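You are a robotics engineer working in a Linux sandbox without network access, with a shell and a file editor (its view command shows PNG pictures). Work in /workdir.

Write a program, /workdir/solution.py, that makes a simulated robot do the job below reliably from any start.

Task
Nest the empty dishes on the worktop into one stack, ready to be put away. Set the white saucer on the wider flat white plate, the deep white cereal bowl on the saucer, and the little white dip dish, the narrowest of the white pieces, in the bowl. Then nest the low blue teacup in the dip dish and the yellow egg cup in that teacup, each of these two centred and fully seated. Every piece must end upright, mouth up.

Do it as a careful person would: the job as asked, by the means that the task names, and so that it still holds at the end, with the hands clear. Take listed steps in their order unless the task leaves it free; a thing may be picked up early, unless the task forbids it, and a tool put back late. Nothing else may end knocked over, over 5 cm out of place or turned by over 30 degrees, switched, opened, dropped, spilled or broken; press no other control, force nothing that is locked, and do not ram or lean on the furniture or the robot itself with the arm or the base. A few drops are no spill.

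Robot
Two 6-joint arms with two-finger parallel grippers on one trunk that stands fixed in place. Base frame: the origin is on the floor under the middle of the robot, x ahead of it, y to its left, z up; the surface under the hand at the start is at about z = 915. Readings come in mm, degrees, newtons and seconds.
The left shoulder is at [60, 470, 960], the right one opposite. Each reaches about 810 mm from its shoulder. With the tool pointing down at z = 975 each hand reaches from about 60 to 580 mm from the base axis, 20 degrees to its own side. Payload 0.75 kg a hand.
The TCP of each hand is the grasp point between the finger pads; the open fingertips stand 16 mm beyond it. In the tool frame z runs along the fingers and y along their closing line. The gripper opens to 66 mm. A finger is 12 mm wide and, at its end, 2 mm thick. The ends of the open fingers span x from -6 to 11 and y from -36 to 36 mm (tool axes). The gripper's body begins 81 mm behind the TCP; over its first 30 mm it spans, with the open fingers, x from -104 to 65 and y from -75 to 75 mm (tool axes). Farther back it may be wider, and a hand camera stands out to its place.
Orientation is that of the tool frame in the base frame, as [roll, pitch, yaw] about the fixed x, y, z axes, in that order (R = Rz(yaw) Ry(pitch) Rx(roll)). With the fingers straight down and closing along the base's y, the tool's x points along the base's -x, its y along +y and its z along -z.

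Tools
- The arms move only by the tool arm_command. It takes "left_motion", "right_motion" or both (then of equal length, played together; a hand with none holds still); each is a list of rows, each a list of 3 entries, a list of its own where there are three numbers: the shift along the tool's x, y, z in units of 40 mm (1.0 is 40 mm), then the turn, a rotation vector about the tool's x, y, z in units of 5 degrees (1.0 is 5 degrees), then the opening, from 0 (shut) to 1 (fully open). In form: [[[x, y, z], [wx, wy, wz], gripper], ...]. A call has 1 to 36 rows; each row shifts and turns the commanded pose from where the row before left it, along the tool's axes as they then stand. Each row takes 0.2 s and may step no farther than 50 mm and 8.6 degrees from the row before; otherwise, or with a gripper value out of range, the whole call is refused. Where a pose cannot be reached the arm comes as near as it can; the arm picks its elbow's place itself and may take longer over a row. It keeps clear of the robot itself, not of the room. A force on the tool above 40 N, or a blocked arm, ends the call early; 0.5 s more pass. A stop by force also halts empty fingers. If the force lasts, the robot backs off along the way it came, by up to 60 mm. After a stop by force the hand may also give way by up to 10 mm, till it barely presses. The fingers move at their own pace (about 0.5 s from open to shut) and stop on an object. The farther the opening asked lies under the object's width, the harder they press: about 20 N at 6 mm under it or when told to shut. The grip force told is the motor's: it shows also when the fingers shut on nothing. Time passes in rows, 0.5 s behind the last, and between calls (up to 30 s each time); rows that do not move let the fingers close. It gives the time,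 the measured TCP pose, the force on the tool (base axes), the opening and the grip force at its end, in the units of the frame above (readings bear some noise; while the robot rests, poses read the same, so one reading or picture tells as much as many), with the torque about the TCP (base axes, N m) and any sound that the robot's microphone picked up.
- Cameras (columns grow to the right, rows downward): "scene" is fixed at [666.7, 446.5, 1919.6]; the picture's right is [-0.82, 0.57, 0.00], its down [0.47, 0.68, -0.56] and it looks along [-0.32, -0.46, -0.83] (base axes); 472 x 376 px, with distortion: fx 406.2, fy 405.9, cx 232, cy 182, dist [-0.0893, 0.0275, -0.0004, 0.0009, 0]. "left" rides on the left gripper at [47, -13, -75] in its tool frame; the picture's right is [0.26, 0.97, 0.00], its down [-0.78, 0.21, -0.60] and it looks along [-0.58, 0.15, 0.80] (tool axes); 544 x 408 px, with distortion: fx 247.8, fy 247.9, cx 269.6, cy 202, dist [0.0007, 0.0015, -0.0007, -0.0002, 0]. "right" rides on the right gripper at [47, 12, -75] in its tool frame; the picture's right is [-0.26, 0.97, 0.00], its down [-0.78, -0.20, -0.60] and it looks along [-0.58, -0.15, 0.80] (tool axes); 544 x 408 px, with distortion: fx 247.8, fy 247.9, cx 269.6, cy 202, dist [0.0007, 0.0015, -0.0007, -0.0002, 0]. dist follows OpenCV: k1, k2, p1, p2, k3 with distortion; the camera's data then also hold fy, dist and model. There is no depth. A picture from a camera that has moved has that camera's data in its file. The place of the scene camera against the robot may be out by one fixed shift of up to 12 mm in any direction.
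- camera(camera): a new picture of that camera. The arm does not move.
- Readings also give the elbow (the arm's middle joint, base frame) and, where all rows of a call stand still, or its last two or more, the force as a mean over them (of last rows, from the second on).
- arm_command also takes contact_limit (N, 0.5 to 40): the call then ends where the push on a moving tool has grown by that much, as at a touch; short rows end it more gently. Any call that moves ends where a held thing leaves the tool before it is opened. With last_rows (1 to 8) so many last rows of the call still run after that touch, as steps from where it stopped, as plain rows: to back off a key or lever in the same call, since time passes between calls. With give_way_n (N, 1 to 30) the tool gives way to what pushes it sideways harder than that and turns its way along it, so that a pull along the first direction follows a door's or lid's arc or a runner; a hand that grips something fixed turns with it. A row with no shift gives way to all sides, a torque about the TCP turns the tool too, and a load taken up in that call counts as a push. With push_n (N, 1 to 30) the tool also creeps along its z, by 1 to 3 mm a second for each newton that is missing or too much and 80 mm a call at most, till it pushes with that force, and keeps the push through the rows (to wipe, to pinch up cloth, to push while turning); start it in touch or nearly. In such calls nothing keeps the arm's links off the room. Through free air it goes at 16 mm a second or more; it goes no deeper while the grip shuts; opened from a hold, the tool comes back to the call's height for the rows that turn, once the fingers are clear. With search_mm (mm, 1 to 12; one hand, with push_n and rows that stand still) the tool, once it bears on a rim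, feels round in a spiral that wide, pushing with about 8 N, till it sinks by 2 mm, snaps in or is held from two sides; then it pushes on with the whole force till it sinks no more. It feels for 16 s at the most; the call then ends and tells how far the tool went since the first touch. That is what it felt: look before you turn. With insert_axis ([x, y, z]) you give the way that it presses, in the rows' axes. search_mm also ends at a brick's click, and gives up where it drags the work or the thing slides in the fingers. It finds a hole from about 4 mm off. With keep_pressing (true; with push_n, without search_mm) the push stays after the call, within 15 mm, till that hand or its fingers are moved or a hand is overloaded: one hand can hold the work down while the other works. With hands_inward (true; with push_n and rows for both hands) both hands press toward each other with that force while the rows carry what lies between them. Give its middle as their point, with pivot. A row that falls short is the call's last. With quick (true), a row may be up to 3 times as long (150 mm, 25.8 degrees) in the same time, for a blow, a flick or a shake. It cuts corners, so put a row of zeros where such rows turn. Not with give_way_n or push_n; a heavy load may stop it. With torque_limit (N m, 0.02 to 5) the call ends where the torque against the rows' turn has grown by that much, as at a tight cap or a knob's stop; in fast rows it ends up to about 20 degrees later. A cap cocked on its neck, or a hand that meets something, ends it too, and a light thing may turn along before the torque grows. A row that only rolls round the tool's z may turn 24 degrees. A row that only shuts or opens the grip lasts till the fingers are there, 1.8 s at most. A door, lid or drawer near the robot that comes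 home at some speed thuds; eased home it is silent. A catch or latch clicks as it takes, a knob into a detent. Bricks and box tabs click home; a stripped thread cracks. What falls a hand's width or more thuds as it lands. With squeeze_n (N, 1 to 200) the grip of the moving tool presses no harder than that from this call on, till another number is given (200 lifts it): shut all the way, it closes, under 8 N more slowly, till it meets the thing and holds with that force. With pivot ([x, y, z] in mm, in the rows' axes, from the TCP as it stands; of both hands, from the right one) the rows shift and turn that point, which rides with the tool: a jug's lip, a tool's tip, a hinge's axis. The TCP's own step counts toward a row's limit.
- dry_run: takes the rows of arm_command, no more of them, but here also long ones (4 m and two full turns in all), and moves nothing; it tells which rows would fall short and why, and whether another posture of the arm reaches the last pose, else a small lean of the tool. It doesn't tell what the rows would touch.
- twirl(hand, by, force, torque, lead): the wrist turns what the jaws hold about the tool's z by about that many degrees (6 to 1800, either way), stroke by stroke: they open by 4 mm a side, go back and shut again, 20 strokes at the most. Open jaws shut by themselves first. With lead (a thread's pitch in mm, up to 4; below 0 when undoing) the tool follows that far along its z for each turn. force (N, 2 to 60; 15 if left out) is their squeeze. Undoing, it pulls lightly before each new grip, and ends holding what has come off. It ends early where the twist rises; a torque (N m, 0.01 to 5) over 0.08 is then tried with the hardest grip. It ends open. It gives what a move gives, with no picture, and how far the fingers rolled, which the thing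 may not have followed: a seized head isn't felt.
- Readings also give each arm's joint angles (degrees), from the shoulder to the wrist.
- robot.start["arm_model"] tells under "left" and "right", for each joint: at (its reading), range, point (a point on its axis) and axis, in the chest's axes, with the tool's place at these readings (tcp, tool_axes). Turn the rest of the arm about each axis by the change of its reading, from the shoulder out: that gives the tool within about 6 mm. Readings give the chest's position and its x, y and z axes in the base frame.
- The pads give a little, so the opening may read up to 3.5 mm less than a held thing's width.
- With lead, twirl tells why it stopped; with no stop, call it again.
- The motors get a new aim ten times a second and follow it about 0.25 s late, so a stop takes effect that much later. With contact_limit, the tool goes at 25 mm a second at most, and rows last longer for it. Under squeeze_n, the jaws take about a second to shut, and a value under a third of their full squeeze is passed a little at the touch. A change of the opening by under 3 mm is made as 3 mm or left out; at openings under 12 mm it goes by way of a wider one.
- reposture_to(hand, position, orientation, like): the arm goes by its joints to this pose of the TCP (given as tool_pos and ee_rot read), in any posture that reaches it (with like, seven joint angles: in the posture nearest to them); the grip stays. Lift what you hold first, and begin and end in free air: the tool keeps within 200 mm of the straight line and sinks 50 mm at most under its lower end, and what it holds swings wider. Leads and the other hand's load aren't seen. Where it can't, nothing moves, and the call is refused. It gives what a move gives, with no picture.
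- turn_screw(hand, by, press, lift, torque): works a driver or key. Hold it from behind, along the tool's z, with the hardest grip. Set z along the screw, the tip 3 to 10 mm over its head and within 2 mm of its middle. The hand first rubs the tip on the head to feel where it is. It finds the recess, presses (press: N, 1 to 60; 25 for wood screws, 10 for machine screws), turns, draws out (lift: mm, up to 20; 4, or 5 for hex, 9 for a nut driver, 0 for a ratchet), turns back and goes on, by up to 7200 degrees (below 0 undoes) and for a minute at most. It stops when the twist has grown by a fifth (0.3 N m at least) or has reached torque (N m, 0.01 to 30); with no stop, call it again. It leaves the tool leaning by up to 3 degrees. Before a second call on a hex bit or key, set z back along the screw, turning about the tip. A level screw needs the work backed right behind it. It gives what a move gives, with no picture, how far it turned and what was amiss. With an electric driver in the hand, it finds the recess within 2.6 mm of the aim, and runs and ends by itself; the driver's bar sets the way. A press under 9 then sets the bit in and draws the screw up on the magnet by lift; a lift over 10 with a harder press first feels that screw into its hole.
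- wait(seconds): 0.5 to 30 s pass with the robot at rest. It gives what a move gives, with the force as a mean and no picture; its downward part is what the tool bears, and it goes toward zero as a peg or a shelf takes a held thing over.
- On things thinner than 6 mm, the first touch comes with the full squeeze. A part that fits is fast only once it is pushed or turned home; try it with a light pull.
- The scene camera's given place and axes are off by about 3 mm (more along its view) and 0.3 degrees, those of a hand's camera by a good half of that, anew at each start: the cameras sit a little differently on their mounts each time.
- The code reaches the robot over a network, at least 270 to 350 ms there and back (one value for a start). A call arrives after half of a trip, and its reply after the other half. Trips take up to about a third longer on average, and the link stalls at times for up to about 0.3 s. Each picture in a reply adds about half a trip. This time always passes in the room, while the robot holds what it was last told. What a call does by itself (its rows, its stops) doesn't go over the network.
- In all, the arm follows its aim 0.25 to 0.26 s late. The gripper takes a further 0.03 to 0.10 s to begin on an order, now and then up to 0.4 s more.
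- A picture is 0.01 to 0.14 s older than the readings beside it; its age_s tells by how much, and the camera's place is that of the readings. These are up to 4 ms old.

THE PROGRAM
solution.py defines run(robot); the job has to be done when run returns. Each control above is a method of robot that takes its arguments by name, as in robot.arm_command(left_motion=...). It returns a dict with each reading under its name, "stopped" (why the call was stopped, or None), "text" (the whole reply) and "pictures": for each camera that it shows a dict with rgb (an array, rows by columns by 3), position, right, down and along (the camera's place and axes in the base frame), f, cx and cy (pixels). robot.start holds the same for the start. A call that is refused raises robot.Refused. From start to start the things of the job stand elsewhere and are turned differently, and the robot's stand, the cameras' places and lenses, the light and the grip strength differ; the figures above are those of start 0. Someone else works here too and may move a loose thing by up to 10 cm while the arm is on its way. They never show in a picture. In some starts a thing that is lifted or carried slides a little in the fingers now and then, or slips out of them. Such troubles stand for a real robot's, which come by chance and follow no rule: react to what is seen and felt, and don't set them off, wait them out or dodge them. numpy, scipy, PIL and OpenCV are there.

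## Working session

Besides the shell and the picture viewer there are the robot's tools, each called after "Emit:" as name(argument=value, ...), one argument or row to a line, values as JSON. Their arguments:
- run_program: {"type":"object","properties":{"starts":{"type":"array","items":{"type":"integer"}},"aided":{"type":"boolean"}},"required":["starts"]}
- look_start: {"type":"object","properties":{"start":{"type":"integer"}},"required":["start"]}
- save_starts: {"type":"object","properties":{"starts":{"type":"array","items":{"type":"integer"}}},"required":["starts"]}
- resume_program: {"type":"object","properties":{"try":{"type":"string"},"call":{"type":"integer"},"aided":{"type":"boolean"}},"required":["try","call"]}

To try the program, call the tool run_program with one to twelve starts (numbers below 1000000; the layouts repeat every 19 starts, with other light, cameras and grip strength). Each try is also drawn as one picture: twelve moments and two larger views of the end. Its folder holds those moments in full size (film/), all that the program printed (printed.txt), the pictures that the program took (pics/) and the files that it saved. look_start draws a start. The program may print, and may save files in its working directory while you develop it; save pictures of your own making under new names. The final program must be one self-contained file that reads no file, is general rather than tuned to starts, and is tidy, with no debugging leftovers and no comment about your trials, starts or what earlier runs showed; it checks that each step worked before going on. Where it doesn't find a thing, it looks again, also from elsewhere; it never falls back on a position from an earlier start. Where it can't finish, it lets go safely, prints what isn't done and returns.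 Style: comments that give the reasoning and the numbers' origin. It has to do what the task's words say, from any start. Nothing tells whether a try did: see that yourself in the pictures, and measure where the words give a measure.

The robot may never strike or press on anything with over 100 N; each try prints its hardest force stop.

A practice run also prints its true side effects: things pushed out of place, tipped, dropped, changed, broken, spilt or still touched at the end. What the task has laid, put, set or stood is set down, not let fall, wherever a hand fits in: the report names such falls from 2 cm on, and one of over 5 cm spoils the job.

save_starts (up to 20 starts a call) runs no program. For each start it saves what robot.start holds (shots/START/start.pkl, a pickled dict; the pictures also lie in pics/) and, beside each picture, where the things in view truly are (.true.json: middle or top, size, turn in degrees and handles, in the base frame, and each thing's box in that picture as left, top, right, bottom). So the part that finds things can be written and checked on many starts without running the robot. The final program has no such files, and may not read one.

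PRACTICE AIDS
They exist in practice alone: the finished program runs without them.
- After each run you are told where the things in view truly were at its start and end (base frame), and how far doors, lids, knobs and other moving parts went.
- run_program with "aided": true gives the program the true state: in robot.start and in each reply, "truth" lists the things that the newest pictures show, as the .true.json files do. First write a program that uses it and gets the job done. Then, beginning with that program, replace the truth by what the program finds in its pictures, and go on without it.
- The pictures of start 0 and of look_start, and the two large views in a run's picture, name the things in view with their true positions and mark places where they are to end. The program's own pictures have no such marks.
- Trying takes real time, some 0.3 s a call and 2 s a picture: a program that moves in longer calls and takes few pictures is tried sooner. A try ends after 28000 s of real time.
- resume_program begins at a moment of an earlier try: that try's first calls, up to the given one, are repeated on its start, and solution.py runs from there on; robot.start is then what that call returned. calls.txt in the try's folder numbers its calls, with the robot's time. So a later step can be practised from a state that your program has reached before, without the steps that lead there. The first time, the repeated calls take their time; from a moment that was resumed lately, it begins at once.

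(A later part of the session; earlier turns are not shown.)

```bash
cd /workdir; cat src/a_model.py src/b_vision.py
```

```text
"""Nest the dishes on the worktop into one stack.

Every dish is a body of revolution of known size, so its outline in a picture gives its place and
tilt against that camera.  The scene camera gives first guesses.  The picking hand's own camera
guides the pinch, because the hands truly lie some millimetres and degrees off their readings.
The other hand then watches the stack and the carried dish together, so that the dish is centred
and levelled by what is seen, however it has come to sit in the grip.  Each dish that has been let
go is measured from two sides, and is taken up again if it does not sit.

Units are mm and degrees; poses are 4 x 4 matrices in the base frame, postures six joint angles.
"""
from collections import Counter
from contextlib import suppress
from copy import copy
from dataclasses import dataclass, field, replace
from itertools import islice, product

import cv2
import numpy as np
from numpy.linalg import inv
from scipy.linalg import block_diag
from scipy.ndimage import gaussian_filter1d
from scipy.spatial.transform import Rotation

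TABLE = 915.0  # the worktop's height, as given; each close look corrects the hand against it
X_AXIS, Y_AXIS, UP = np.eye(3)
FLAT = np.array([1.0, 1.0, 0.0])


class Setback(Exception):
    """A step has not worked; the job makes things safe and tries it again."""


class Lost(Exception):
    """The job cannot go on."""


# ---------------------------------------------------------------- geometry

def length(v):
    return np.linalg.norm(v, axis=-1)


def unit(v):
    return v / (length(v)[..., None] + 1e-12)


def turn(vectors):
    """Rotation matrices of rotation vectors."""
    return Rotation.from_rotvec(np.radians(vectors).reshape(-1, 3)).as_matrix().reshape(*np.shape(vectors), 3)


def about(axis, angles):
    return turn(np.multiply.outer(angles, axis))


def turn_vector(M):
    return np.degrees(Rotation.from_matrix(M[:3, :3]).as_rotvec())


def swing(a, b):
    """Rotation vector that takes direction a to direction b by the shortest way."""
    normal = np.cross(a, b)
    return unit(normal) * np.degrees(np.arctan2(length(normal), a @ b))


def wrap(angle):
    return (angle + 180) % 360 - 180


def heading(v):
    return np.degrees(np.arctan2(v[..., 1], v[..., 0]))


def frame(R, p):
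    M = np.zeros(np.broadcast_shapes(np.shape(R)[:-2], np.shape(p)[:-1]) + (4, 4))
    M[..., :3, :3], M[..., :3, 3], M[..., 3, 3] = R, p, 1
    return M


def apply(M, points):
    return points @ M[:3, :3].T + M[:3, 3]


def shifted(M, v):
    return frame(M[..., :3, :3], M[..., :3, 3] + v)


def turned_about(point, vector):
    R = turn(vector)
    return frame(R, point - R @ point)


def circle(radius, z, count=96):
    a = np.linspace(0, 2 * np.pi, count, endpoint=False)
    return np.c_[radius * np.cos(a), radius * np.sin(a), np.full(count, z)]


def grid(half_x, half_y, step, heights=(0,)):
    xs, ys = (np.arange(-int(h / step), int(h / step) + 1) * step for h in (half_x, half_y))
    return np.stack(np.meshgrid(xs, ys, heights), -1).reshape(-1, 3).astype(float)


def doubt_of(across, height, tilt):
    """A doubt is the covariance of a shift in x, y, z and a tilt about x and y."""
    return np.diag([across, across, height, tilt, tilt]) ** 2.0


# ---------------------------------------------------------------- the dishes

WHITE, BLUE, YELLOW = range(3)


@dataclass(frozen=True)
class Grip:
    """How a dish is held."""
    tips: tuple      # (radius, height) of the point between the fingertips, in the dish's cross-section
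    lean: float      # of the fingers, outward from the vertical
    slope: float     # of their way in and out, likewise
    pitch: tuple     # most turn about the closing line: within the stack, and on the bare worktop
    approach: float  # opening on the way in
    release: float   # opening that frees the dish within the stack
    least: float     # a narrower grip has lost the dish
    sag: float = 0   # by which the dish hangs where the fingers cannot lie along its wall


@dataclass(frozen=True, eq=False)
class Shape:
    """A dish's measures, read off side views against its overall size."""
    name: str
    colour: int
    wall: tuple        # outer (radius, height) points of the convex part, up to the rim
    floor: float       # height at which the next dish stands in it
    usual: float       # share of its edges that a good picture bears out; a wrong place gets half that
    lip: float = 0     # the rim's thickness, where its inner edge shows
    ring: tuple = ()   # (radius, height) of one more circle that shows: floor ring or foot
    handle: float = 0  # how far a handle reaches from the axis
    leeway: float = 0  # how far off the middle of the dish under it it may stand
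    grip: Grip = None

    @property
    def radius(self):
        return max(r for r, _ in self.wall)

    @property
    def height(self):
        return self.wall[-1][1]

    @property
    def extent(self):
        return max(self.radius, self.handle)


# All but the egg cup are wider than the jaws' 66 mm, so their wall is pinched.  The fingers are
# wedges: their backs slope by 23 degrees, and that decides what room they need in the stack.
PLATE = Shape("plate", WHITE, ((60, 0), (85, 10), (100, 18.5), (99, 20)), floor=6, usual=0.9)
# The saucer's wall rises at only 28 degrees.  The fingers come 40 degrees over the worktop, so that
# the lower one fits between saucer and plate; the saucer hangs, and the plate levels it again.
SAUCER = Shape("saucer", WHITE, ((34, 0), (45, 4), (62, 11.5), (75, 18.5), (74, 20)), floor=6, usual=0.85,
               ring=(30.3, 5.7), leeway=10, grip=Grip((56, 15.5), 50, 64, (0, 0), 24, 15, 0.3, sag=20))
BOWL = Shape("bowl", WHITE, ((34, 0), (38, 8), (53, 20), (65, 35), (71.4, 51), (74.8, 66.5), (74, 68)), floor=8,
             usual=0.72, lip=3.5, ring=(32.5, 10), leeway=7, grip=Grip((69, 46), 17, 14, (36, 48), 34, 32, 1))
# The bowl leaves no room for leaning fingers, so the dip dish hangs from steep ones.
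DIP_DISH = Shape("dip dish", WHITE, ((24, 0), (33, 8), (40, 18), (42.5, 28.7), (41.5, 30)), floor=8, usual=0.8,
                 lip=3, leeway=7, grip=Grip((38.5, 17), 5, 3, (24, 48), 28, 18, 1, sag=10))
TEACUP = Shape("teacup", BLUE, ((22, 0), (24, 5), (32, 18), (38.7, 29), (41, 40), (43, 61), (42, 62)), floor=7,
               usual=0.66, lip=2.5, handle=69, leeway=5, grip=Grip((40.3, 45), 8, 5, (36, 48), 30, 24, 1))
# The egg cup is held across its bowl, near the rim, which comes to stand 7 mm over the teacup's.
EGG_CUP = Shape("egg cup", YELLOW, ((11, 27), (18, 31), (22.5, 37), (24, 45), (25, 61), (24, 62)), floor=32,
                usual=0.75, lip=2.5, ring=(22, 3), leeway=5, grip=Grip((0, 46), 0, 0, (36, 68), 66, 56, 35))
ORDER = (PLATE, SAUCER, BOWL, DIP_DISH, TEACUP, EGG_CUP)

# How far a dish may be from where it is thought to be, against those that it is seen with.
ON_TABLE = doubt_of(0.1, 0.1, 0.1)
IN_STACK = doubt_of(1, 0.4, 0.5)
NUDGED = doubt_of(3, 0.6, 1)
ASKEW = doubt_of(5, 4, 6)
CARRIED = doubt_of(10, 6, 6)
FALLEN = doubt_of(30, 10, 10)


@dataclass(frozen=True, eq=False)
class Dish:
    shape: Shape
    foot: np.ndarray
    axis: np.ndarray = field(default_factory=lambda: UP)
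    doubt: np.ndarray = field(default_factory=lambda: ON_TABLE)  # of the rim's middle
    match: float = 0  # share of the visible edges that the last pictures bore out, against the usual
    seen: float = 0   # share of the edges that were visible in them

    @property
    def pose(self):
        x = unit(np.cross(Y_AXIS, self.axis))
        return frame(np.c_[x, np.cross(self.axis, x), self.axis], self.foot)

    @property
    def top(self):
        return self.foot + self.axis * self.shape.height

    @property
    def middle(self):
        return (self.foot + self.top) / 2

    @property
    def tilt(self):
        return length(swing(self.axis, UP))

    @property
    def spread(self):
        return np.sqrt(self.doubt.diagonal()[:2].max())

    @property
    def lowest(self):
        """Height of the lowest point, which for a tilted dish is under its foot's middle."""
        rings = self.shape.wall + ((self.shape.ring,) if self.shape.ring else ())
        sine = length(self.axis[:2])
        return self.foot[2] + min(min(z * self.axis[2] - r * sine for r, z in rings), 0)

    def moved(self, M):
        return replace(self, foot=apply(M, self.foot), axis=M[:3, :3] @ self.axis)

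    def stepped(self, shift, tilt=(0, 0)):
        axis = turn([*tilt, 0]) @ self.axis
        return replace(self, axis=axis, foot=self.top + shift - axis * self.shape.height)

    def skin(self):
        """Points of the outer surface as spheres of no size, for clearance tests."""
        shape = self.shape
        rings = [(shape.wall[0][0], 0), *shape.wall[1:], (shape.extent, shape.height * (0.4 if shape.handle else 1))]
        points = apply(self.pose, np.vstack([circle(r, z, 12) for r, z in rings]))
        return np.c_[points, np.zeros(len(points))]


# ---------------------------------------------------------------- seeing

BINS = 16  # edge directions told apart in the coarse search


class View:
    """One picture, made ready for finding dishes in it."""

    def __init__(self, picture, scale=1.0):
        self.picture, self.scale, self.focal = picture, scale, picture["f"] * scale
        axes = np.array([picture["right"], picture["down"], picture["along"]]).T
        self.pose = frame(axes, picture["position"])
        self.pivot, self.doubt = self.eye, doubt_of(30, 6, 0.2)  # of the camera's pose against what it sees
        rgb = cv2.resize(picture["rgb"].astype(np.float32), None, fx=scale, fy=scale, interpolation=cv2.INTER_AREA)
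        grey = rgb.mean(2)
        self.rows, self.columns = grey.shape
        # The pale worktop fills much of each picture: it sets exposure and white balance.
        level = np.percentile(grey, 80)
        white = np.median(rgb[(grey > 0.8 * min(level, 240)) & (grey < 250)], axis=0)
        rgb *= white.mean() / white
        blue = (rgb[..., 2] - rgb[..., :2].mean(2)) / level
        # Each channel is scaled so that a slope of 1 per pixel is an edge just over the grain.
        self.channels = [(c / grain).astype(np.float32) for c, grain in
                         ((grey / level, 0.008), (np.maximum(blue, 0), 0.02), (np.maximum(-blue, 0), 0.03))]
        # The robot is dark and colourless; nothing is known of what lies behind it.
        dark = (cv2.GaussianBlur(grey, (0, 0), 1.2) < 0.45 * level) & (abs(cv2.GaussianBlur(blue, (0, 0), 1.5)) < 0.05)
        dark = cv2.morphologyEx(dark.astype(np.uint8), cv2.MORPH_OPEN, np.ones((5, 5), np.uint8))
        self.blind = cv2.dilate(dark, np.ones((7, 7), np.uint8)).astype(bool)
        self.blind[:3] = self.blind[-3:] = self.blind[:, :3] = self.blind[:, -3:] = True
        self.maps = {}

    @property
    def eye(self):
        return self.pose[:3, 3]

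    def moved(self, M):
        view = copy(self)
        view.pose, view.pivot = M @ self.pose, apply(M, self.pivot)
        return view

    def shifted(self, v):
        return self.moved(shifted(np.eye(4), v))

    def project(self, points):
        local = (points - self.eye) @ self.pose[:3, :3]
        depth = np.maximum(local[..., 2], 1.0)
        x, y = local[..., 0] / depth, local[..., 1] / depth
        k1, k2, p1, p2, k3 = self.picture["dist"]
        r2 = np.minimum(x * x + y * y, 2.5)  # the polynomial holds only as far as the corners
        k = 1 + r2 * (k1 + r2 * (k2 + r2 * k3))
        u = self.picture["f"] * (x * k + 2 * p1 * x * y + p2 * (r2 + 2 * x * x)) + self.picture["cx"]
        v = self.picture["fy"] * (y * k + p1 * (r2 + 2 * y * y) + 2 * p2 * x * y) + self.picture["cy"]
        return np.clip((np.stack([u, v], -1) + 0.5) * self.scale - 0.5, -3000, 3000)

    def index(self, pixels):
        whole = np.rint(pixels).astype(int)
        return np.clip(whole[..., 1], 0, self.rows - 1), np.clip(whole[..., 0], 0, self.columns - 1)

    def shows(self, point, border=0):
        u, v = self.project(point)
        return -border < u < self.columns + border and -border < v < self.rows + border

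    def edge_maps(self, channel):
        """For each direction, how far each pixel is more of a falling edge than its surroundings."""
        if channel not in self.maps:
            image = self.channels[channel]
            # Taking off the broad blur leaves sharp edges and drops soft shadows.
            gy, gx = np.gradient(cv2.GaussianBlur(image, (0, 0), 1) - cv2.GaussianBlur(image, (0, 0), 4))
            maps = []
            for c, s, _ in circle(1, 0, BINS).astype(np.float32):
                edge = np.tanh(np.maximum(-(gx * c + gy * s) - abs(gy * c - gx * s), 0))
                edge = cv2.GaussianBlur(edge, (0, 0), 1.2)
                maps.append((edge - cv2.blur(edge, (21, 21))) * ~self.blind)
            self.maps[channel] = np.array(maps)
        return self.maps[channel]

    def outline(self, dish):
        """The points of the dish that make its silhouette."""
        points = apply(dish.pose, np.vstack([circle(r, z) for r, z in dish.shape.wall]))
        rays = points - self.eye
        ahead = unit(rays.mean(0))
        across = unit(np.cross(ahead, self.pose[:3, 1]))
        flat = np.c_[rays @ across, rays @ np.cross(ahead, across)] / np.maximum(rays @ ahead, 1)[:, None]
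        return points[cv2.convexHull(flat.astype(np.float32), returnPoints=False).ravel()]

    def behind(self, points, dish):
        """Which points fall on the dish's silhouette, or within 3 pixels of it."""
        hull = self.project(self.outline(dish)).astype(np.float32)
        return np.array([cv2.pointPolygonTest(hull, p, True) > -3 for p in self.project(points).tolist()], bool)

    def under_rim(self, points, dish):
        """Which points in the dish are hidden by its near wall."""
        local, eye = apply(inv(dish.pose), points), apply(inv(dish.pose), self.eye)
        rise = dish.shape.height - local[:, 2]
        at_rim = local + (eye - local) * (rise / np.maximum(eye[2] - local[:, 2], 1e-3))[:, None]
        return (rise > 0) & (length(at_rim[:, :2]) > dish.shape.radius - 6)

    def trace(self, loop, spacing):
        """Points spaced evenly in the picture along a closed curve, and its outward normals there."""
        loop = np.vstack([loop, loop[:1]])
        pixels = self.project(loop)
        inside = np.clip(pixels, -60, [self.columns + 60, self.rows + 60])
        arc = np.r_[0, np.cumsum(length(np.diff(inside, axis=0)) + 1e-6)]
        marks = np.linspace(0, arc[-1], max(int(arc[-1] / spacing), 16), endpoint=False)
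        before, points, after = (np.stack([np.interp((marks + d) % arc[-1], arc, c) for c in loop.T], 1)
                                 for d in (-1.5, 0, 1.5))
        along = unit(self.project(after) - self.project(before))
        sense = np.sign(np.sum(pixels[:-1, 0] * pixels[1:, 1] - pixels[:-1, 1] * pixels[1:, 0]))
        return points, sense * np.c_[along[:, 1], -along[:, 0]]

    def edges(self, dish, company, spacing=3):
        """The edges that the dish should show: points, normals, weights and channels.

        The two weights are for a channel that falls along the normal and for one that
        rises.  A lip catches more light than what lies on either side of it, as a rule.
        """
        shape, to_dish = dish.shape, inv(dish.pose)
        eye = apply(to_dish, self.eye)
        from_above = eye[2] > shape.height + 8
        parts = []

        def near(points):
            return unit(apply(to_dish, points)[:, :2]) @ eye[:2] > 0.6 * shape.radius

        def add(points, normals, keep, weights, channel):
            count = len(points[keep])
            parts.append((points[keep], normals[keep], np.tile(weights, (count, 1)), np.full(count, channel)))

        points, normals = self.trace(self.outline(dish), spacing)
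        if shape.colour == WHITE:
            add(points, normals, slice(None), (1, 0.6), WHITE)
        else:  # the cups are pale inside, and their far lip is too thin to show colour
            lip = (apply(to_dish, points)[:, 2] > shape.height - 1.5) & from_above
            add(points, normals, ~lip, (1, 0), shape.colour)
            add(points, normals, lip, (0.3, 0.6), WHITE)
        if shape.lip and from_above:
            inner = apply(dish.pose, circle(shape.radius - shape.lip, shape.height - 0.5))
            points, normals = self.trace(inner, spacing)
            add(points, -normals, near(points), (1, 0), shape.colour)
            if shape.colour == WHITE:
                add(points, -normals, ~near(points), (0.6, 0), WHITE)
        if shape.ring:
            points, normals = self.trace(apply(dish.pose, circle(*shape.ring)), spacing)
            if shape.colour == WHITE:
                add(points, normals, ~self.under_rim(points, dish), (0.5, 0.3), WHITE)
            else:
                add(points, normals, near(points) & ~self.behind(points, dish), (1, 0), shape.colour)
        points, normals, weights, channels = (np.concatenate(p) for p in zip(*parts))
        keep = np.ones(len(points), bool)
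        for other in company:
            if other.shape is not shape and length((other.foot - dish.foot)[:2]) < other.shape.radius + shape.radius:
                keep &= ~(self.behind if other.foot[2] > dish.foot[2] else self.under_rim)(points, other)
        return points[keep], normals[keep], weights[keep], channels[keep]

    def scan(self, dishes, shifts, company):
        """Mean edge evidence for the dishes, moved together by each of these small shifts."""
        evidence, total = np.zeros(len(shifts)), 1e-9
        size = max(np.ptp(self.project(self.outline(d)), axis=0).max() for d in dishes)
        for dish in dishes:
            points, normals, weights, channels = self.edges(dish, company, np.clip(size / 14, 3, 15))
            way = np.rint(np.arctan2(normals[:, 1], normals[:, 0]) / (2 * np.pi) * BINS).astype(int)
            rows, columns = self.index(self.project(points + shifts[:, None]))
            for channel in set(channels):
                m, maps = channels == channel, self.edge_maps(channel)
                falling, rising = (maps[(way[m] + k) % BINS, rows[:, m], columns[:, m]] for k in (0, BINS // 2))
                evidence += np.maximum(falling * weights[m, 0], rising * weights[m, 1]).sum(1)
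            total += weights.max(1).sum()
        return evidence / total

    def search(self, dishes, half_x, half_y, heights=(0,), company=(), count=4):
        """The likeliest shifts of a group of dishes, best first."""
        middle = dishes[0].top
        distance = length(middle - self.eye)
        pixel = distance / self.focal
        # An outline keeps its form over a patch of about a tenth of its distance.
        step = 1.7 * pixel
        patch = grid(*[min(0.06 * distance, half_x)] * 2, step, heights)
        pitch = np.ptp(patch[:, 0]) + step
        shifts, evidence = [np.zeros((1, 3))], [np.zeros(1)]
        for cell in grid(half_x + 0.4 * pitch, half_y + 0.4 * pitch, pitch):
            if self.shows(middle + cell, border=dishes[0].shape.radius / pixel):
                there = [d.stepped(cell) for d in dishes]
                shifts.append(cell + patch)
                evidence.append(self.scan(there, patch, [*there, *(d for d in company if d not in dishes)]))
        shifts, evidence, best = np.vstack(shifts), np.concatenate(evidence), []
        for _ in range(count):
            best.append(shifts[evidence.argmax()])
            evidence[length(shifts - best[-1]) < 7 * pixel] = -1
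        return best

    def measure(self, dish, company, reach):
        """Find the true edge within `reach` pixels of each expected one.

        Returns the points, the pixels by which each mm in x, y, z moves their edge, the offsets and
        the strengths; then the weight of the edges that are borne out, visible and expected.
        """
        points, normals, weights, channels = self.edges(dish, company)
        pixels, expected = self.project(points), weights.max(1).sum()
        free = ~self.blind[self.index(pixels)]
        points, normals, weights, channels, pixels = (a[free] for a in (points, normals, weights, channels, pixels))
        if not len(points):
            return points, points, np.zeros(0), np.zeros(0), (0, 0, expected)
        steps = np.arange(-int(2 * reach) - 12, int(2 * reach) + 13) / 2
        lines = pixels[:, None] + steps[:, None] * normals[:, None]
        along = np.c_[-normals[:, 1], normals[:, 0]][:, None]
        profiles = np.zeros(lines.shape[:2])
        for channel, k in product(set(channels), range(-2, 3)):  # a mean along the edge quiets the grain
            m = channels == channel
            profiles[m] += cv2.remap(self.channels[channel], (lines + k * along)[m].astype(np.float32), None,
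                                     cv2.INTER_LINEAR, borderMode=cv2.BORDER_REPLICATE) / 5
        sharp, broad = (gaussian_filter1d(profiles, s, axis=1, order=1) for s in (1.6, 8))
        fall = (2 * (broad - sharp) * ~self.blind[self.index(lines)])[:, 11:-11]
        left, size, right = abs(fall[:, :-2]), abs(fall[:, 1:-1]), abs(fall[:, 2:])
        steps = steps[12:-12]
        strength = ((size >= left) & (size > right)) * np.tanh(0.6 * size ** 2)
        strength *= np.where(fall[:, 1:-1] > 0, weights[:, :1], weights[:, 1:])
        best = np.arange(len(points)), (strength * np.exp(-(steps / reach) ** 2)).argmax(1)
        # The top of a parabola through the peak gives the fraction of a step.
        fraction = (right - left)[best] / np.maximum((2 * size - left - right)[best], 1e-9)
        offsets, strength = steps[best[1]] + 0.25 * np.clip(fraction, -1, 1), strength[best]
        rates = ((self.project(points + 0.1 * np.eye(3)[:, None]) - pixels) * normals).sum(2).T / 0.1
        borne_out = (strength * np.exp(-(offsets / 1.2) ** 2)).sum()
        return points, rates, offsets, strength, (borne_out, weights.max(1).sum(), expected)

    def bare(self, spots, radius, dishes):
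        """Which spots of the worktop show no edge of anything within this radius, the known dishes aside."""
        sharp, broad = (cv2.GaussianBlur(self.channels[WHITE], (0, 0), s) for s in (1, 2))
        busy = (abs(sharp - broad) > 3).astype(np.uint8)
        for dish in dishes:
            hull = cv2.convexHull(self.project(dish.skin()[:, :3]).astype(np.int32))
            cv2.polylines(cv2.fillConvexPoly(busy, hull, 0), [hull], True, 0, thickness=16)
        patch = grid(radius, radius, 4)
        return (busy | self.blind)[self.index(self.project(spots[:, None] + patch[length(patch) < radius]))].mean(1) < 0.05

    def handle_bearing(self, cup):
        """Where the cup's handle points: the bearing whose loop is blue, or else hidden behind the cup."""
        loop = np.array([[50, 0, 54], [58, 0, 54], [64, 0, 48], [65.5, 0, 40], [61, 0, 30], [52, 0, 23], [44, 0, 19]])
        bearings, scores = np.arange(0, 360, 5), []
        for bearing in bearings:
            points = apply(cup.pose, loop @ about(UP, bearing).T)
            at = self.index(self.project(points))
            blue = np.clip(self.channels[BLUE][at] / 4, 0, 1)
            scores.append(np.where(self.behind(points, cup) | self.blind[at], 0.4, blue).mean())
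        return bearings[gaussian_filter1d(scores, 1.5, mode="wrap").argmax()]


@dataclass(frozen=True)
class Sighting:
    """Dishes that stand together, and the pictures that show them.

    The dishes are the datum: it is the cameras that are moved to fit, and each dish only within its doubt.
    """
    views: list
    dishes: list

    @property
    def rating(self):
        """How well the pictures bear out the dishes; each counts by how much of it is in sight."""
        return sum(d.match * d.seen for d in self.dishes) / max(sum(d.seen for d in self.dishes), 0.4)

    def sure(self, least=0.7):
        """Whether the group is there, and above all its last dish."""
        last = self.dishes[-1]
        return self.rating > least and last.match > least - 0.1 and last.seen > 0.2

    def shifted(self, v):
        return Sighting([view.shifted(v) for view in self.views], [dish.stepped(v) for dish in self.dishes])

    def as_from(self, view):
        """The dishes, where they are if the last camera stands where it was thought to."""
        return self.shifted((view.eye - self.views[-1].eye) * FLAT).dishes

    def stepped(self, steps):
        views = [view.moved(shifted(turned_about(view.pivot, [*step[3:], 0]), step[:3]))
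                 for view, step in zip(self.views, steps)]
        return Sighting(views, [d.stepped(step[:3], step[3:]) for d, step in zip(self.dishes, steps[len(views):])])

    def fitted(self, widest=5):
        """Cameras and dishes, fitted to the edges by robust least squares within an ever narrower band."""
        def motion(points, rates, pivot):
            return np.c_[rates, np.radians(np.cross(points - pivot, rates))[:, :2]]

        prior = inv(block_diag(*(thing.doubt for thing in self.views + self.dishes)))
        x = np.zeros(len(prior))
        for reach in (*np.geomspace(widest, 2, int(widest / 2) + 3), 2, 2):
            now, rows, tallies = self.stepped(x.reshape(-1, 5)), [], np.zeros((len(self.dishes), 3))
            for (v, view), (i, dish) in product(enumerate(now.views), enumerate(now.dishes)):
                points, rates, offsets, strength, tally = view.measure(dish, now.dishes, reach)
                J = np.zeros((len(points), len(x) // 5, 5))
                J[:, v], J[:, len(now.views) + i] = -motion(points, rates, view.pivot), motion(points, rates, dish.top)
                rows.append((J.reshape(-1, len(x)), offsets, strength))
                tallies[i] += tally
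            J, offsets, strength = (np.concatenate(r) for r in zip(*rows))
            step = np.zeros(len(x))
            for _ in range(4):
                # Neighbouring points err together, so each counts as less sure than it is.
                w = strength / (1 + ((offsets - J @ step) / (0.3 * reach)) ** 2) / (0.8 * reach) ** 2
                step = np.linalg.solve(J.T @ (J * w[:, None]) + prior, J.T @ (w * offsets) - prior @ x)
            x += step
        now = self.stepped(x.reshape(-1, 5))
        return Sighting(now.views, [replace(d, match=borne_out / max(visible, 10) / d.shape.usual,
                                            seen=visible / max(expected, 1))
                                    for d, (borne_out, visible, expected) in zip(now.dishes, tallies)])


def best_of(sightings):
    return max(sightings, key=lambda sighting: sighting.rating)


def locate(view, dishes, half):
    """Find a group of dishes within `half` mm of where it is thought to be, then each doubtful one in it."""
    firm = [d for d in dishes if d.spread < 6]
    shifts = view.search(firm, half, half, (-8, 0, 8) if 15 < half < 60 else (0,), dishes, 3 if half > 15 else 1)
    found = best_of(Sighting([view.shifted(-shift)], dishes).fitted() for shift in shifts)
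    for i, dish in reversed(list(enumerate(dishes))):
        if dish.spread > 2:
            shifts = found.views[0].search([dish], *[4 * dish.spread] * 2, (0,), found.dishes, 1 + int(dish.spread / 5))
            others = (replace(found, dishes=[*found.dishes[:i], dish.stepped(shift), *found.dishes[i + 1:]])
                      for shift in shifts if length(dish.top + shift - found.dishes[i].top) > 2)
            found = best_of([found, *(other.fitted(4) for other in others)])
    return found
```

```bash
cd /workdir; cat src/c_arm.py src/d_plan.py
```

```text
# ---------------------------------------------------------------- the arms

UPPER_ARM, FOREARM, HAND = 305.9, 300.0, 200.0  # between the axes in arm_model
CRANK = 11.31    # the upper arm leans this far forward when the shoulder reads zero
# The joints' friction reads as a force of 11.5 N over the sine of half the elbow's bend.  With the wrist
# this far from the shoulder, that is 37 N; a straighter arm would be stopped at 40 N in free air.
LONGEST = 576.0
FULL_OPENING = 66.0
TIPS = np.array([0, 0, 16.0])                            # the fingertips in the tool frame
FLANGE = np.array([[0, 0, 1], [0, 1, 0], [-1, 0, 0.0]])  # tool axes when all wrist joints read zero
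DOWNWARD = np.diag([-1.0, 1, -1])                        # tool axes with the fingers straight down
# The joints' ranges in arm_model, less a margin, and short of the stretched elbow and of the straight
# wrist, where the arm loses a freedom.  Work is planned well inside, to leave room for corrections.
END_STOPS = np.array([[-170, -100, 41, -170, 8, -170], [170, 67, 175, 170, 124, 170]])
PLANNED = np.array([[-140, -90, 47, -140, 14, -158], [140, 62, 168, 140, 120, 158]])
# A joint moves only once its command leads it by about this much, and gravity adds to the lead.
# Both are taken from commands against readings, the friction a quarter short so as not to overshoot.
FRICTION = np.array([0.1, 0.1, 0.5, 0.1, 0.25, 0.1])
FRICTION_BY_REACH = np.array([0, 0.002, 0, 0, 0, 0])  # the shoulder's grows with its load: per mm out to the wrist
SAG = np.array([[-1, -3, -2.5, -2, -2, -2], [1, 1, 1.5, 2, 2, 2]])
# Spheres (x, y, z, radius) in the tool frame.  A finger, as measured in the other hand's pictures,
# with y from its inner face; then from the given spans the rail, the camera, the motor and the wrist.
FINGER = np.array([(0, 1, 13, 3), (0, 4, 0, 7), (7, 9, -20, 9), (-7, 9, -20, 9), (13, 13, -45, 13), (-13, 13, -45, 13)])
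BODY = np.array([(0, y, -96, 17) for y in (-60, -30, 0, 30, 60)]
                + [(48, 0, -85, 18), (-45, 0, -115, 25), (-78, 0, -112, 28), (0, 0, -135, 35), (0, 0, -195, 42)])


def strain(postures):
    """How awkward postures are: zero when easy, infinite outside the planned ranges."""
    margins = np.minimum(postures - PLANNED[0], PLANNED[1] - postures) / [20, 15, 15, 40, 20, 30]
    return np.where((margins < 0).any(-1), np.inf, (np.maximum(1 - margins, 0) ** 2).sum(-1))


def subdivided(postures, step):
    """The way through these postures, with no joint turning by more than a step at a time."""
    parts = [np.linspace(a, b, int(abs(b - a).max() / step) + 2)[1:] for a, b in zip(postures, postures[1:])]
    return np.vstack([postures[0], *parts])


def carried(poses, spheres):
    """Spheres of the tool frame, in the base frame at each of these poses."""
    centres = spheres[:, :3] @ poses[..., :3, :3].swapaxes(-1, -2) + poses[..., None, :3, 3]
    return np.concatenate([centres, np.broadcast_to(spheres[:, 3:], (*centres.shape[:-1], 1))], -1)


def apart(spheres, others):
    """The least distance of each set of spheres from these others."""
    return (length(spheres[..., None, :3] - others[:, :3]) - spheres[..., 3:] - others[:, 3]).min((-1, -2))


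class Arm:
    """One arm.  Its methods deal in true postures and poses, as far as the hand's camera has shown them."""

    def __init__(self, robot, side):
        self.robot, self.side = robot, side
        self.read(robot.start)
        self.shoulder = np.add(robot.start["chest position"], robot.start["arm_model"][side]["point"][1])
        self.rest = self.joints(frame(DOWNWARD, self.shoulder + [190, 0, 215]))  # high over the top's edge
        self.mount = inv(self.reading) @ View(robot.start["pictures"][side]).pose
        self.offsets = np.zeros(6)  # of the true joint angles from their readings
        self.doubt = np.diag([1.5, 1.5, 1.5, 2.5, 1.5, 2.5]) ** 2  # gives the told 2 to 6 degrees at the hand
        self.command = None         # the posture that the next row starts from, where that is known
        self.play = np.zeros(6)     # the part of each joint's lead that friction takes
        self.opening = FULL_OPENING
        self.load = None            # the held dish, in the tool frame

    def read(self, reply):
        self.width, self.angles = reply[self.side + "_grip_width"], reply[self.side + "_joint angles"]
        R = Rotation.from_euler("xyz", reply[self.side + "_ee_rot"], degrees=True).as_matrix()
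        self.reading = frame(R, reply[self.side + "_tool_pos"])

    @property
    def posture(self):
        return self.joints(self.reading) + self.offsets

    @property
    def pose(self):
        return self.tool(self.posture)

    @property
    def eye(self):
        return (self.pose @ self.mount)[:3, 3]

    def chain(self, postures):
        """Where elbow and wrist are in these postures, and the tool's poses."""
        q = np.moveaxis(postures, -1, 0)
        R = about(UP, q[0])
        elbow = self.shoulder + R @ about(Y_AXIS, q[1] + CRANK) @ UP * UPPER_ARM
        R = R @ about(Y_AXIS, q[1] + q[2] - 90)
        wrist = elbow + R @ X_AXIS * FOREARM
        R = R @ about(X_AXIS, q[3]) @ about(Y_AXIS, q[4]) @ about(X_AXIS, q[5]) @ FLANGE
        return elbow, wrist, frame(R, wrist + R @ UP * HAND)

    def tool(self, postures):
        return self.chain(postures)[2]

    def joints(self, poses):
        """The elbow-up postures that put the tool at these poses, or stretch the arm toward them."""
        way = poses[..., :3, 3] - HAND * poses[..., :3, 2] - self.shoulder
        span = np.clip(length(way), 60, UPPER_ARM + FOREARM - 1)
        at_shoulder, at_elbow = np.degrees(np.arccos([
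            (UPPER_ARM ** 2 + span ** 2 - FOREARM ** 2) / (2 * UPPER_ARM * span),
            (UPPER_ARM ** 2 + FOREARM ** 2 - span ** 2) / (2 * UPPER_ARM * FOREARM)]))
        yaw = heading(way)
        shoulder = np.degrees(np.arccos(unit(way)[..., 2])) - at_shoulder - CRANK
        elbow = 180 - at_elbow + CRANK
        W = about(Y_AXIS, 90 - shoulder - elbow) @ about(UP, -yaw) @ poses[..., :3, :3] @ FLANGE.T
        wrist = (np.arctan2(W[..., 1, 0], -W[..., 2, 0]), np.arccos(np.clip(W[..., 0, 0], -1, 1)),
                 np.arctan2(W[..., 0, 1], W[..., 0, 2]))
        return np.stack([yaw, shoulder, elbow, *np.degrees(wrist)], -1)

    def eased(self, poses, most=15):
        """These poses, with the hand leant toward the shoulder by up to so many degrees where they are out of reach."""
        way, fingers = poses[..., :3, 3] - self.shoulder, poses[..., :3, 2]
        cosines = (length(way) ** 2 + HAND ** 2 - LONGEST ** 2) / (2 * HAND * length(way)), (unit(way) * fingers).sum(-1)
        allowed, angle = np.degrees(np.arccos(np.clip(cosines, -1, 1)))
        lean = unit(np.cross(fingers, way)) * np.clip(angle - allowed, 0, most)[..., None]
        return frame(turn(lean) @ poses[..., :3, :3], poses[..., :3, 3])

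    def nudged(self, postures, shifts):
        """The postures that shift the tool like this, as far as the joints allow."""
        change = wrap(self.joints(self.eased(shifted(self.tool(postures), shifts))) - postures)
        return np.clip(postures + change, *(END_STOPS + [[2], [-2]]))

    def spheres(self, postures, opening=FULL_OPENING, load=None):
        """The load, the fingers, the gripper's body and the arm in these postures, as spheres."""
        elbow, wrist, poses = self.chain(postures)
        finger = FINGER + [0, opening / 2, 0, 0]
        hand = np.vstack([*([load.skin()] if load else []), finger, finger * [1, -1, 1, 1], BODY])
        links = np.stack([(self.shoulder + elbow) / 2, *np.linspace(elbow, wrist, 5)[:-1]], -2)
        return np.concatenate([carried(poses, hand), np.insert(links, 3, 45, -1)], -2)

    def send(self, commands=()):
        """Command these postures, a row or more to each; with none, only the fingers move."""
        if self.command is None:  # rows are steps, so the pose that they start from has to be pinned
            self.command, self.play = self.joints(self.reading), np.zeros(6)
            rotation = Rotation.from_matrix(self.reading[:3, :3]).as_euler("xyz", degrees=True)
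            self.robot.reposture_to(hand=self.side, position=self.reading[:3, 3].tolist(),
                                    orientation=rotation.tolist(), like=self.angles)
        postures = subdivided([self.command, *(commands if len(commands) else [self.command])], 4)
        poses = self.tool(postures)
        rows = []
        for step in inv(poses[:-1]) @ poses[1:]:
            shift, twist = step[:3, 3], turn_vector(step)
            count = int(max(length(shift) / 45, length(twist) / 8)) + 1
            for i in range(count):
                rows.append([(shift @ turn(twist * i / count) / count / 40).tolist(), (twist / count / 5).tolist(),
                             self.opening / FULL_OPENING])
        self.command = None
        for first in range(0, len(rows), 36):
            reply = self.robot.arm_command(**{self.side + "_motion": rows[first:first + 36]})
            self.read(reply)
            short = [key for key in reply if key.startswith(self.side + " hand")]
            if reply["stopped"] or short:
                raise Setback(reply["stopped"] or short[0])
        self.command = postures[-1]

    def follow(self, postures):
        """Pass through these postures, leading each joint by what gravity and friction take from it.

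        The lead is bounded, so a hand that is held up presses only lightly.
        """
        if self.command is None:
            self.send()
        sag = np.clip(self.command - self.joints(self.reading) - self.play, *SAG)
        commands = []
        for before, q in zip([self.posture, *postures], postures):
            friction = FRICTION + FRICTION_BY_REACH * length((self.chain(q)[1] - self.shoulder) * FLAT)
            self.play = np.clip(self.play + 6 * (q - before), -friction, friction)
            commands.append(np.clip(q - self.offsets + sag + self.play, *END_STOPS))
        self.send(commands)

    def open_to(self, opening, steps=1):
        for between in np.linspace(self.opening, opening, steps + 1)[1:]:
            self.opening = float(between)
            self.send()

    def reach(self, goal, within=1.0, tries=5, step=8):
        """Go straight to a pose, adding again and again what the soft joints leave; returns what is left."""
        goal = self.eased(goal)
        for tried in range(tries + 1):
            pose = self.pose
            way, twist = goal[:3, 3] - pose[:3, 3], turn_vector(goal @ inv(pose))
            if max(length(way), length(twist)) < within or tried == tries:
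                return length(way)
            shares = np.linspace(0, 1, int(max(length(way) / step, length(twist) / 3)) + 2)[1:, None]
            postures = self.joints(frame(turn(twist * shares) @ pose[:3, :3], pose[:3, 3] + way * shares))
            self.follow(self.posture + wrap(postures - self.posture))

    def picture(self, doubt, scale=1.0):
        """A new picture, placed where the camera is believed to be."""
        view = View(self.robot.camera(camera=self.side)["pictures"][self.side], scale)
        self.reading = view.pose @ inv(self.mount)
        view.pose, view.pivot, view.doubt = self.pose @ self.mount, self.pose[:3, 3], doubt
        return view

    def learn(self, view, spot):
        """Revise the joints' offsets by a picture that has been fitted to a dish at this spot.

        This is a step of a Kalman filter.  Height and tilt against the worktop are taken as seen.  Across
        it the dish is known only roughly; returns the shift that takes it to where this hand finds it.
        """
        def miss(posture):
            M = self.tool(posture) @ self.mount @ inv(view.pose)
            return np.r_[apply(M, spot) - spot, swing(UP, M[:3, 2])[:2]]

        posture = self.posture
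        now = miss(posture)
        J = np.array([miss(posture + nudge) - now for nudge in np.eye(6)]).T
        self.doubt = self.doubt + np.eye(6) * 0.4 ** 2  # what changes with posture and load
        noise = doubt_of(8 if length(now[:2]) < 35 else 1000, 0.1, 0.02)
        gain = self.doubt @ J.T @ inv(J @ self.doubt @ J.T + noise)
        self.offsets, self.doubt = self.offsets - gain @ now, self.doubt - gain @ J @ self.doubt
        return miss(self.posture)[:3] * FLAT


# ---------------------------------------------------------------- planning

HEADROOM = 30              # kept on every way: the joints sag by up to 1 cm, and the readings err by as much
STANDOFF = 45              # the fingers come and go from this far out, which is clear of every rim
OVERVIEW = 110             # from this far back the hand's camera has the whole of a dish between the fingers
CLUTTER_TOP = TABLE + 285  # over the tallest things at the back, kettle and bottles
MIDDLE, HALF_DEPTH, HALF_WIDTH = np.array([520, 80, TABLE]), 340, 780  # the part of the top within reach
BEARINGS = np.arange(0, 360, 10)


def lack(room, wanted):
    """The cost of having less room than is wanted."""
    return (np.maximum(wanted - room, 0) / 12) ** 2


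def height(spheres):
    return (spheres[..., 2] - spheres[..., 3]).min(-1) - TABLE


@dataclass(frozen=True)
class Hold:
    """A way for an arm to hold a dish; being round, the dish offers it at any bearing of its rim."""
    arm: Arm
    shape: Shape
    pitch: float
    side: int

    def on(self, dish, bearing, standoff=0):
        """The tool's pose on the dish, or this far out along the fingers' way."""
        grip = self.shape.grip
        outward, _, along_wall = about(Y_AXIS, grip.lean).T
        y, z = self.side * outward, -along_wall
        R = np.c_[np.cross(y, z), y, z] @ about(Y_AXIS, self.pitch)
        # Pitched fingers turn about the TCP, which keeps what touches the wall evenly about the bearing.
        place = [grip.tips[0], 0, grip.tips[1]] + along_wall * (R @ TIPS @ z)
        place += about(Y_AXIS, grip.slope) @ UP * standoff
        return dish.pose @ frame(about(UP, bearing), np.zeros(3)) @ frame(R, place)

    def facing(self, dish, bearing, distance):
        """The pose on the dish, drawn back along the fingers so that the camera has it in view."""
        return self.on(dish, bearing) @ frame(np.eye(3), [10, 0, -distance])

    @property
    def load(self):
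        """The dish as it is expected to hang, in the tool frame."""
        dish = Dish(self.shape, np.zeros(3))
        pose = self.on(dish, 0)
        return dish.moved(inv(pose) @ turned_about(apply(pose, TIPS), Y_AXIS * -self.shape.grip.sag))


@dataclass(frozen=True)
class Move:
    """The plan for carrying a dish: where its foot passes, at which bearing it is held there, and where it ends."""
    cost: float
    hold: Hold
    origin: np.ndarray
    feet: np.ndarray
    bearings: np.ndarray
    spot: np.ndarray  # on the bare worktop; None for the stack

    @property
    def postures(self):
        poses = shifted(self.hold.on(Dish(self.hold.shape, np.zeros(3)), self.bearings), self.feet)
        return self.hold.arm.joints(self.hold.arm.eased(poses))


class Worktop:
    """What is known to stand where, and the room that this leaves."""

    def __init__(self, arms):
        self.arms = arms
        self.loose = {}   # the dishes that are not yet part of the stack, by shape
        self.stack = []   # plate first
        self.places = []  # each dish that a hand has seen, wherever it stood
        self.handle = 0   # the bearing of the teacup's handle

    @property
    def next(self):
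        return ORDER[len(self.stack)] if len(self.stack) < len(ORDER) else None

    @property
    def seat(self):
        """Where the next dish's foot is to stand."""
        return self.stack[-1].foot * FLAT + UP * (TABLE + sum(d.shape.floor for d in self.stack))

    def seated(self, doubt):
        """The stack with each dish standing upright on the floor of the last, under where its rim was seen."""
        levels = TABLE + np.cumsum([0] + [d.shape.floor for d in self.stack])
        return [Dish(d.shape, d.top * FLAT + UP * z, doubt=ON_TABLE if d.shape is PLATE else doubt)
                for d, z in zip(self.stack, levels)]

    def fault(self, index):
        """How badly a dish of the stack sits, as a share of what is allowed: off centre, too high or tilted."""
        dish, under = self.stack[index], self.stack[index - 1]
        x, y, z = apply(inv(under.pose), dish.middle)
        high = z - dish.shape.height / 2 - under.shape.floor
        return max(np.hypot(x, y) / dish.shape.leeway, high / 4, dish.tilt / 6)

    def on_stack(self, dish):
        return length((dish.foot - self.stack[0].foot)[:2]) < PLATE.radius + dish.shape.wall[0][0]

    def group(self, shape, doubt=None):
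        """The dish as last seen, after those that it stands on or in; for the plate, the whole stack."""
        if shape is PLATE:
            return self.seated(doubt if doubt is not None else NUDGED)
        dish = self.loose[shape]
        if not self.on_stack(dish):
            return [Dish(shape, dish.foot * FLAT + UP * TABLE)]
        return [*self.seated(NUDGED), dish] if doubt is None else [*self.seated(doubt), replace(dish, doubt=doubt)]

    def whereabouts(self, shape):
        """The groups to look for, likeliest first: a dish may have dropped into the stack, or off it."""
        group = self.group(shape)
        if shape is PLATE:
            return [group[:count] for count in range(len(group), 0, -1)]
        alone = [Dish(shape, group[-1].foot * FLAT + UP * TABLE)]
        inside = [*self.seated(NUDGED), Dish(shape, self.seat, doubt=FALLEN)]
        return [group] + [inside] * (shape is self.next and len(self.stack) > 1) + [alone] * (len(group) > 1)

    def record(self, group):
        """Note where a group of dishes has been seen."""
        if group[0].shape is PLATE:
            count = max(len(self.stack), 1)
            self.loose.update({dish.shape: dish for dish in self.stack[len(group):]})
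            self.stack, group = group[:count], group[count:]
        self.loose.update({dish.shape: dish for dish in group})

    def has_room_for(self, group):
        """Whether that is on the top, and no other dish is known to stand there, which would then be what was seen."""
        dish, shapes = group[0], [d.shape for d in group]
        return (abs(dish.foot - MIDDLE)[:2] < [HALF_DEPTH, HALF_WIDTH]).all() and all(
            length((other.foot - dish.foot)[:2]) > 0.6 * (other.shape.radius + dish.shape.radius)
            for other in (*self.stack, *self.loose.values()) if other.shape not in shapes)

    def cylinders(self, ignored):
        """Tops and radii of upright cylinders round the dishes and the arms' bases."""
        cylinders = [(d.top, d.shape.extent) for d in (*self.stack, *self.loose.values()) if d.shape not in ignored]
        return [np.array(c) for c in zip(*cylinders, *((arm.shoulder + UP * 30, 80) for arm in self.arms))]

    def gap(self, spheres, ignored=()):
        tops, radii = self.cylinders(ignored)
        out, over = length(spheres[..., None, :2] - tops[:, :2]) - radii, spheres[..., None, 2] - tops[:, 2]
        distance = np.where((out > 0) & (over > 0), np.hypot(out, over), np.maximum(out, over))
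        return (distance - spheres[..., 3:]).min((-1, -2))

    def overhang(self, spheres):
        """How far the spheres reach back among the tub, rack and other things that are not modelled.

        Sure to be free is only the front of the top and a wedge that opens from each dish toward the robot.
        """
        x, y, z, radius = np.moveaxis(spheres, -1, 0)
        free = np.full(x.shape, 380.0)
        for dish in self.places:
            aside = np.maximum(abs(y - dish.foot[1]) - max(dish.shape.radius, 45), 0)
            free = np.maximum(free, dish.foot[0] + max(dish.shape.radius + 12, 55) - 1.5 * aside)
        return np.where(z - radius < CLUTTER_TOP, x + radius - free, -100).max(-1)

    def trouble(self, arm, poses, opening=FULL_OPENING, ignored=(), lean=0):
        """The cost of poses: strain, and being near dishes, the clutter or, with the gripper's body, the worktop."""
        postures = arm.joints(arm.eased(poses, lean))
        cost = strain(postures)
        spheres = arm.spheres(postures[cost < np.inf], opening)
        cost[cost < np.inf] += (lack(self.gap(spheres, ignored), HEADROOM) + lack(-self.overhang(spheres), 10)
                                + 2 * lack(height(spheres[:, 2 * len(FINGER):]), HEADROOM))
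        return cost

    def route(self, hold, dish, spot):
        """The easiest move with this hold, or None.

        The dish goes level, low and straight, and is turned about its own axis on the way as the joints
        need it: the cheapest chain of bearings is found by dynamic programming.
        """
        arm, shape, opening = hold.arm, hold.shape, hold.shape.grip.approach
        goal, origin = Dish(shape, self.seat if spot is None else spot), Dish(shape, np.zeros(3))
        ends = []
        for end in (dish, goal):
            ignored = [shape] + [d.shape for d in self.stack if self.on_stack(end)]
            on, off = (self.trouble(arm, hold.on(end, BEARINGS, standoff), opening, ignored, lean)
                       for standoff, lean in ((0, 0), (STANDOFF, 6)))
            # Short reaches sag least, and a wrist near its middle is ready for the next turn.
            postures = arm.joints(hold.on(end, BEARINGS))
            ends.append(np.maximum(on, off)
                        + (length(arm.chain(postures)[1] - arm.shoulder) / 700) ** 4 + (postures[:, 5] / 200) ** 2)
            if ends[-1].min() == np.inf:
                return None
        ends[0] += np.minimum(self.trouble(arm, hold.facing(dish, BEARINGS, OVERVIEW), ignored=[shape]), 20) / 2
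        if shape.handle:  # the fingers keep away from it
            ends[0][abs(wrap(BEARINGS - self.handle)) < 50] = np.inf
        feet = np.linspace(dish.foot, goal.foot, 13)
        tops, radii = self.cylinders([shape])
        ramps = tops[:, 2] - np.maximum(length(feet[:, None, :2] - tops[:, :2]) - radii - shape.extent - HEADROOM, 0)
        feet[:, 2] = np.maximum(ramps.max(1), TABLE) + HEADROOM - hold.load.moved(hold.on(origin, 0)).lowest
        table = self.trouble(arm, shifted(hold.on(origin, BEARINGS), feet[:, None]), 0, [shape], lean=15)
        table[1:-1] *= 0.1
        cost, choices = ends[0] + table[0] / 2, []
        for row in table[1:]:
            options = np.array([np.roll(cost, step) + 0.025 * step ** 2 for step in range(-2, 3)])
            choices.append(options.argmin(0) - 2)
            cost = options.min(0) + row
        cost += ends[1]
        chain = [cost.argmin()]
        for steps in reversed(choices):
            chain.insert(0, (chain[0] - steps[chain[0]]) % len(BEARINGS))
        # The camera is off the fingers' plane, and sees more of a leaning wall from its inner side.
        extra = (hold.pitch / 36) ** 2 + (hold.side * arm.mount[1, 3] > 0) * shape.grip.lean / 30
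        return Move(cost.min() + extra, hold, dish.foot, feet, BEARINGS[chain], spot) if cost.min() < np.inf else None

    def plan(self, dish, spot=None):
        """The easiest move that takes the dish to the stack or a spot, or None."""
        most = dish.shape.grip.pitch[spot is not None and not self.on_stack(dish)]
        pitches = {0, most, -most, *range(12, most, 12), *range(-12, -most, -12)}
        moves = [self.route(Hold(arm, dish.shape, pitch, side), dish, spot)
                 for arm, pitch, side in product(self.arms, pitches, (1, -1))]
        return min(filter(None, moves), key=lambda move: move.cost, default=None)

    def relay(self, dish, view):
        """The move to a bare spot from which the dish is easy to bring to the stack, or None."""
        def stretch(*ends):
            return min(sum((length(end - arm.shoulder) / 650) ** 8 for end in ends) for arm in self.arms)

        spots = MIDDLE + grid(220, 600, 25)
        skins = Dish(dish.shape, np.zeros(3)).skin() + np.insert(spots, 3, 0, 1)[:, None]
        front = min(d.foot[0] - d.shape.radius for d in self.places)  # the top is sure to reach this far
        free = (view.bare(spots, dish.shape.radius + 10, self.places) & (spots[:, 0] > front + dish.shape.radius)
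                & (self.gap(skins, [dish.shape]) > HEADROOM) & (self.overhang(skins) < 0))
        # Distance alone says which spots are worth planning for.
        spots = sorted(spots[free], key=lambda spot: stretch(dish.foot, spot) + stretch(spot, self.seat))
        pairs = filter(all, ((self.plan(dish, spot), self.plan(Dish(dish.shape, spot))) for spot in spots))
        return min(islice(pairs, 12), key=lambda pair: pair[0].cost + pair[1].cost, default=[None])[0]

    def vantage(self, arm, dishes, distance, earlier=()):
        """Cost and posture for looking at dishes from about this far, and from another side than the earlier eyes."""
        other, = (a for a in self.arms if a is not arm)
        obstacle = other.spheres(other.posture if other.load else other.rest, other.opening)
        target = np.mean([d.top for d in dishes[-2:]], axis=0)
        yaw, pitch, stretch = np.array(list(product(range(-90, 91, 15), range(-10, 41, 10), (1, 1.2, 1.45, 1.8)))).T
        R = about(UP, heading(target - arm.shoulder) + yaw) @ about(Y_AXIS, -pitch) @ DOWNWARD
        rays = R @ arm.mount[:3, :3] @ unit(np.array([0.02, -0.08, 1]))  # these pass between the open fingers
        eyes = target - distance * stretch[:, None] * rays
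        poses = frame(R, eyes - R @ arm.mount[:3, 3])
        postures = arm.joints(poses)
        spheres = arm.spheres(postures)
        cost = self.trouble(arm, poses) + (yaw / 90) ** 2 + (pitch / 30) ** 2 + 4 * (stretch - 1)
        cost += lack(height(spheres), 90) + lack(apart(spheres, obstacle), 80)
        for eye in earlier:
            cost += lack(np.degrees(np.arccos(np.clip(rays @ unit(target - eye), -1, 1))), 40)
        # The other hand should hide little of the rim, there and lower down.
        rims = np.vstack([circle(dishes[-1].shape.radius, 0, 12) + top for top in (dishes[-1].top, target)])
        lines, centres = unit(rims - eyes[:, None]), obstacle[:, :3] - eyes[:, None]
        misses = length(np.cross(lines[:, :, None], centres[:, None])) - obstacle[:, 3]
        cost += 6 * (misses.min(2) < 5).mean(1)
        for i in np.argsort(cost)[:np.isfinite(cost).sum()]:
            way = subdivided([arm.posture, postures[i], arm.rest], 4)
            if not other.load or apart(arm.spheres(way), obstacle).min() > 45:
                return cost[i], postures[i]
        return np.inf, None

    def clear_way(self, arm, postures):
        """The way through these postures, drawn back from the clutter and raised over the dishes as far as needed."""
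        def body(way):
            return arm.spheres(way, arm.opening, arm.load)

        def ramped(needs):
            # Each need holds for 2 cm to either side and then eases off at 45 degrees.
            return (needs - np.maximum(abs(marks[:, None] - marks) - 20, 0)).max(1).clip(0)

        way = subdivided([arm.posture, *postures], 2.5 if arm.load else 3.5)
        marks = np.r_[0, np.cumsum(length(np.diff(body(way)[..., :3], axis=0)).mean(1))]
        pulls = np.minimum(ramped(self.overhang(body(way))), 1.5 * np.minimum(marks, marks[-1] - marks))
        way = arm.nudged(way, np.outer(-pulls, X_AXIS))
        rises = np.arange(0, 151, 6)
        spheres = body(arm.nudged(way[:, None], np.outer(rises, UP)))
        clear = np.minimum(np.minimum(self.gap(spheres), height(spheres)), HEADROOM - 4)
        way = arm.nudged(way, np.outer(ramped(rises[clear.argmax(1)]), UP))
        return [*way, postures[-1]]
```

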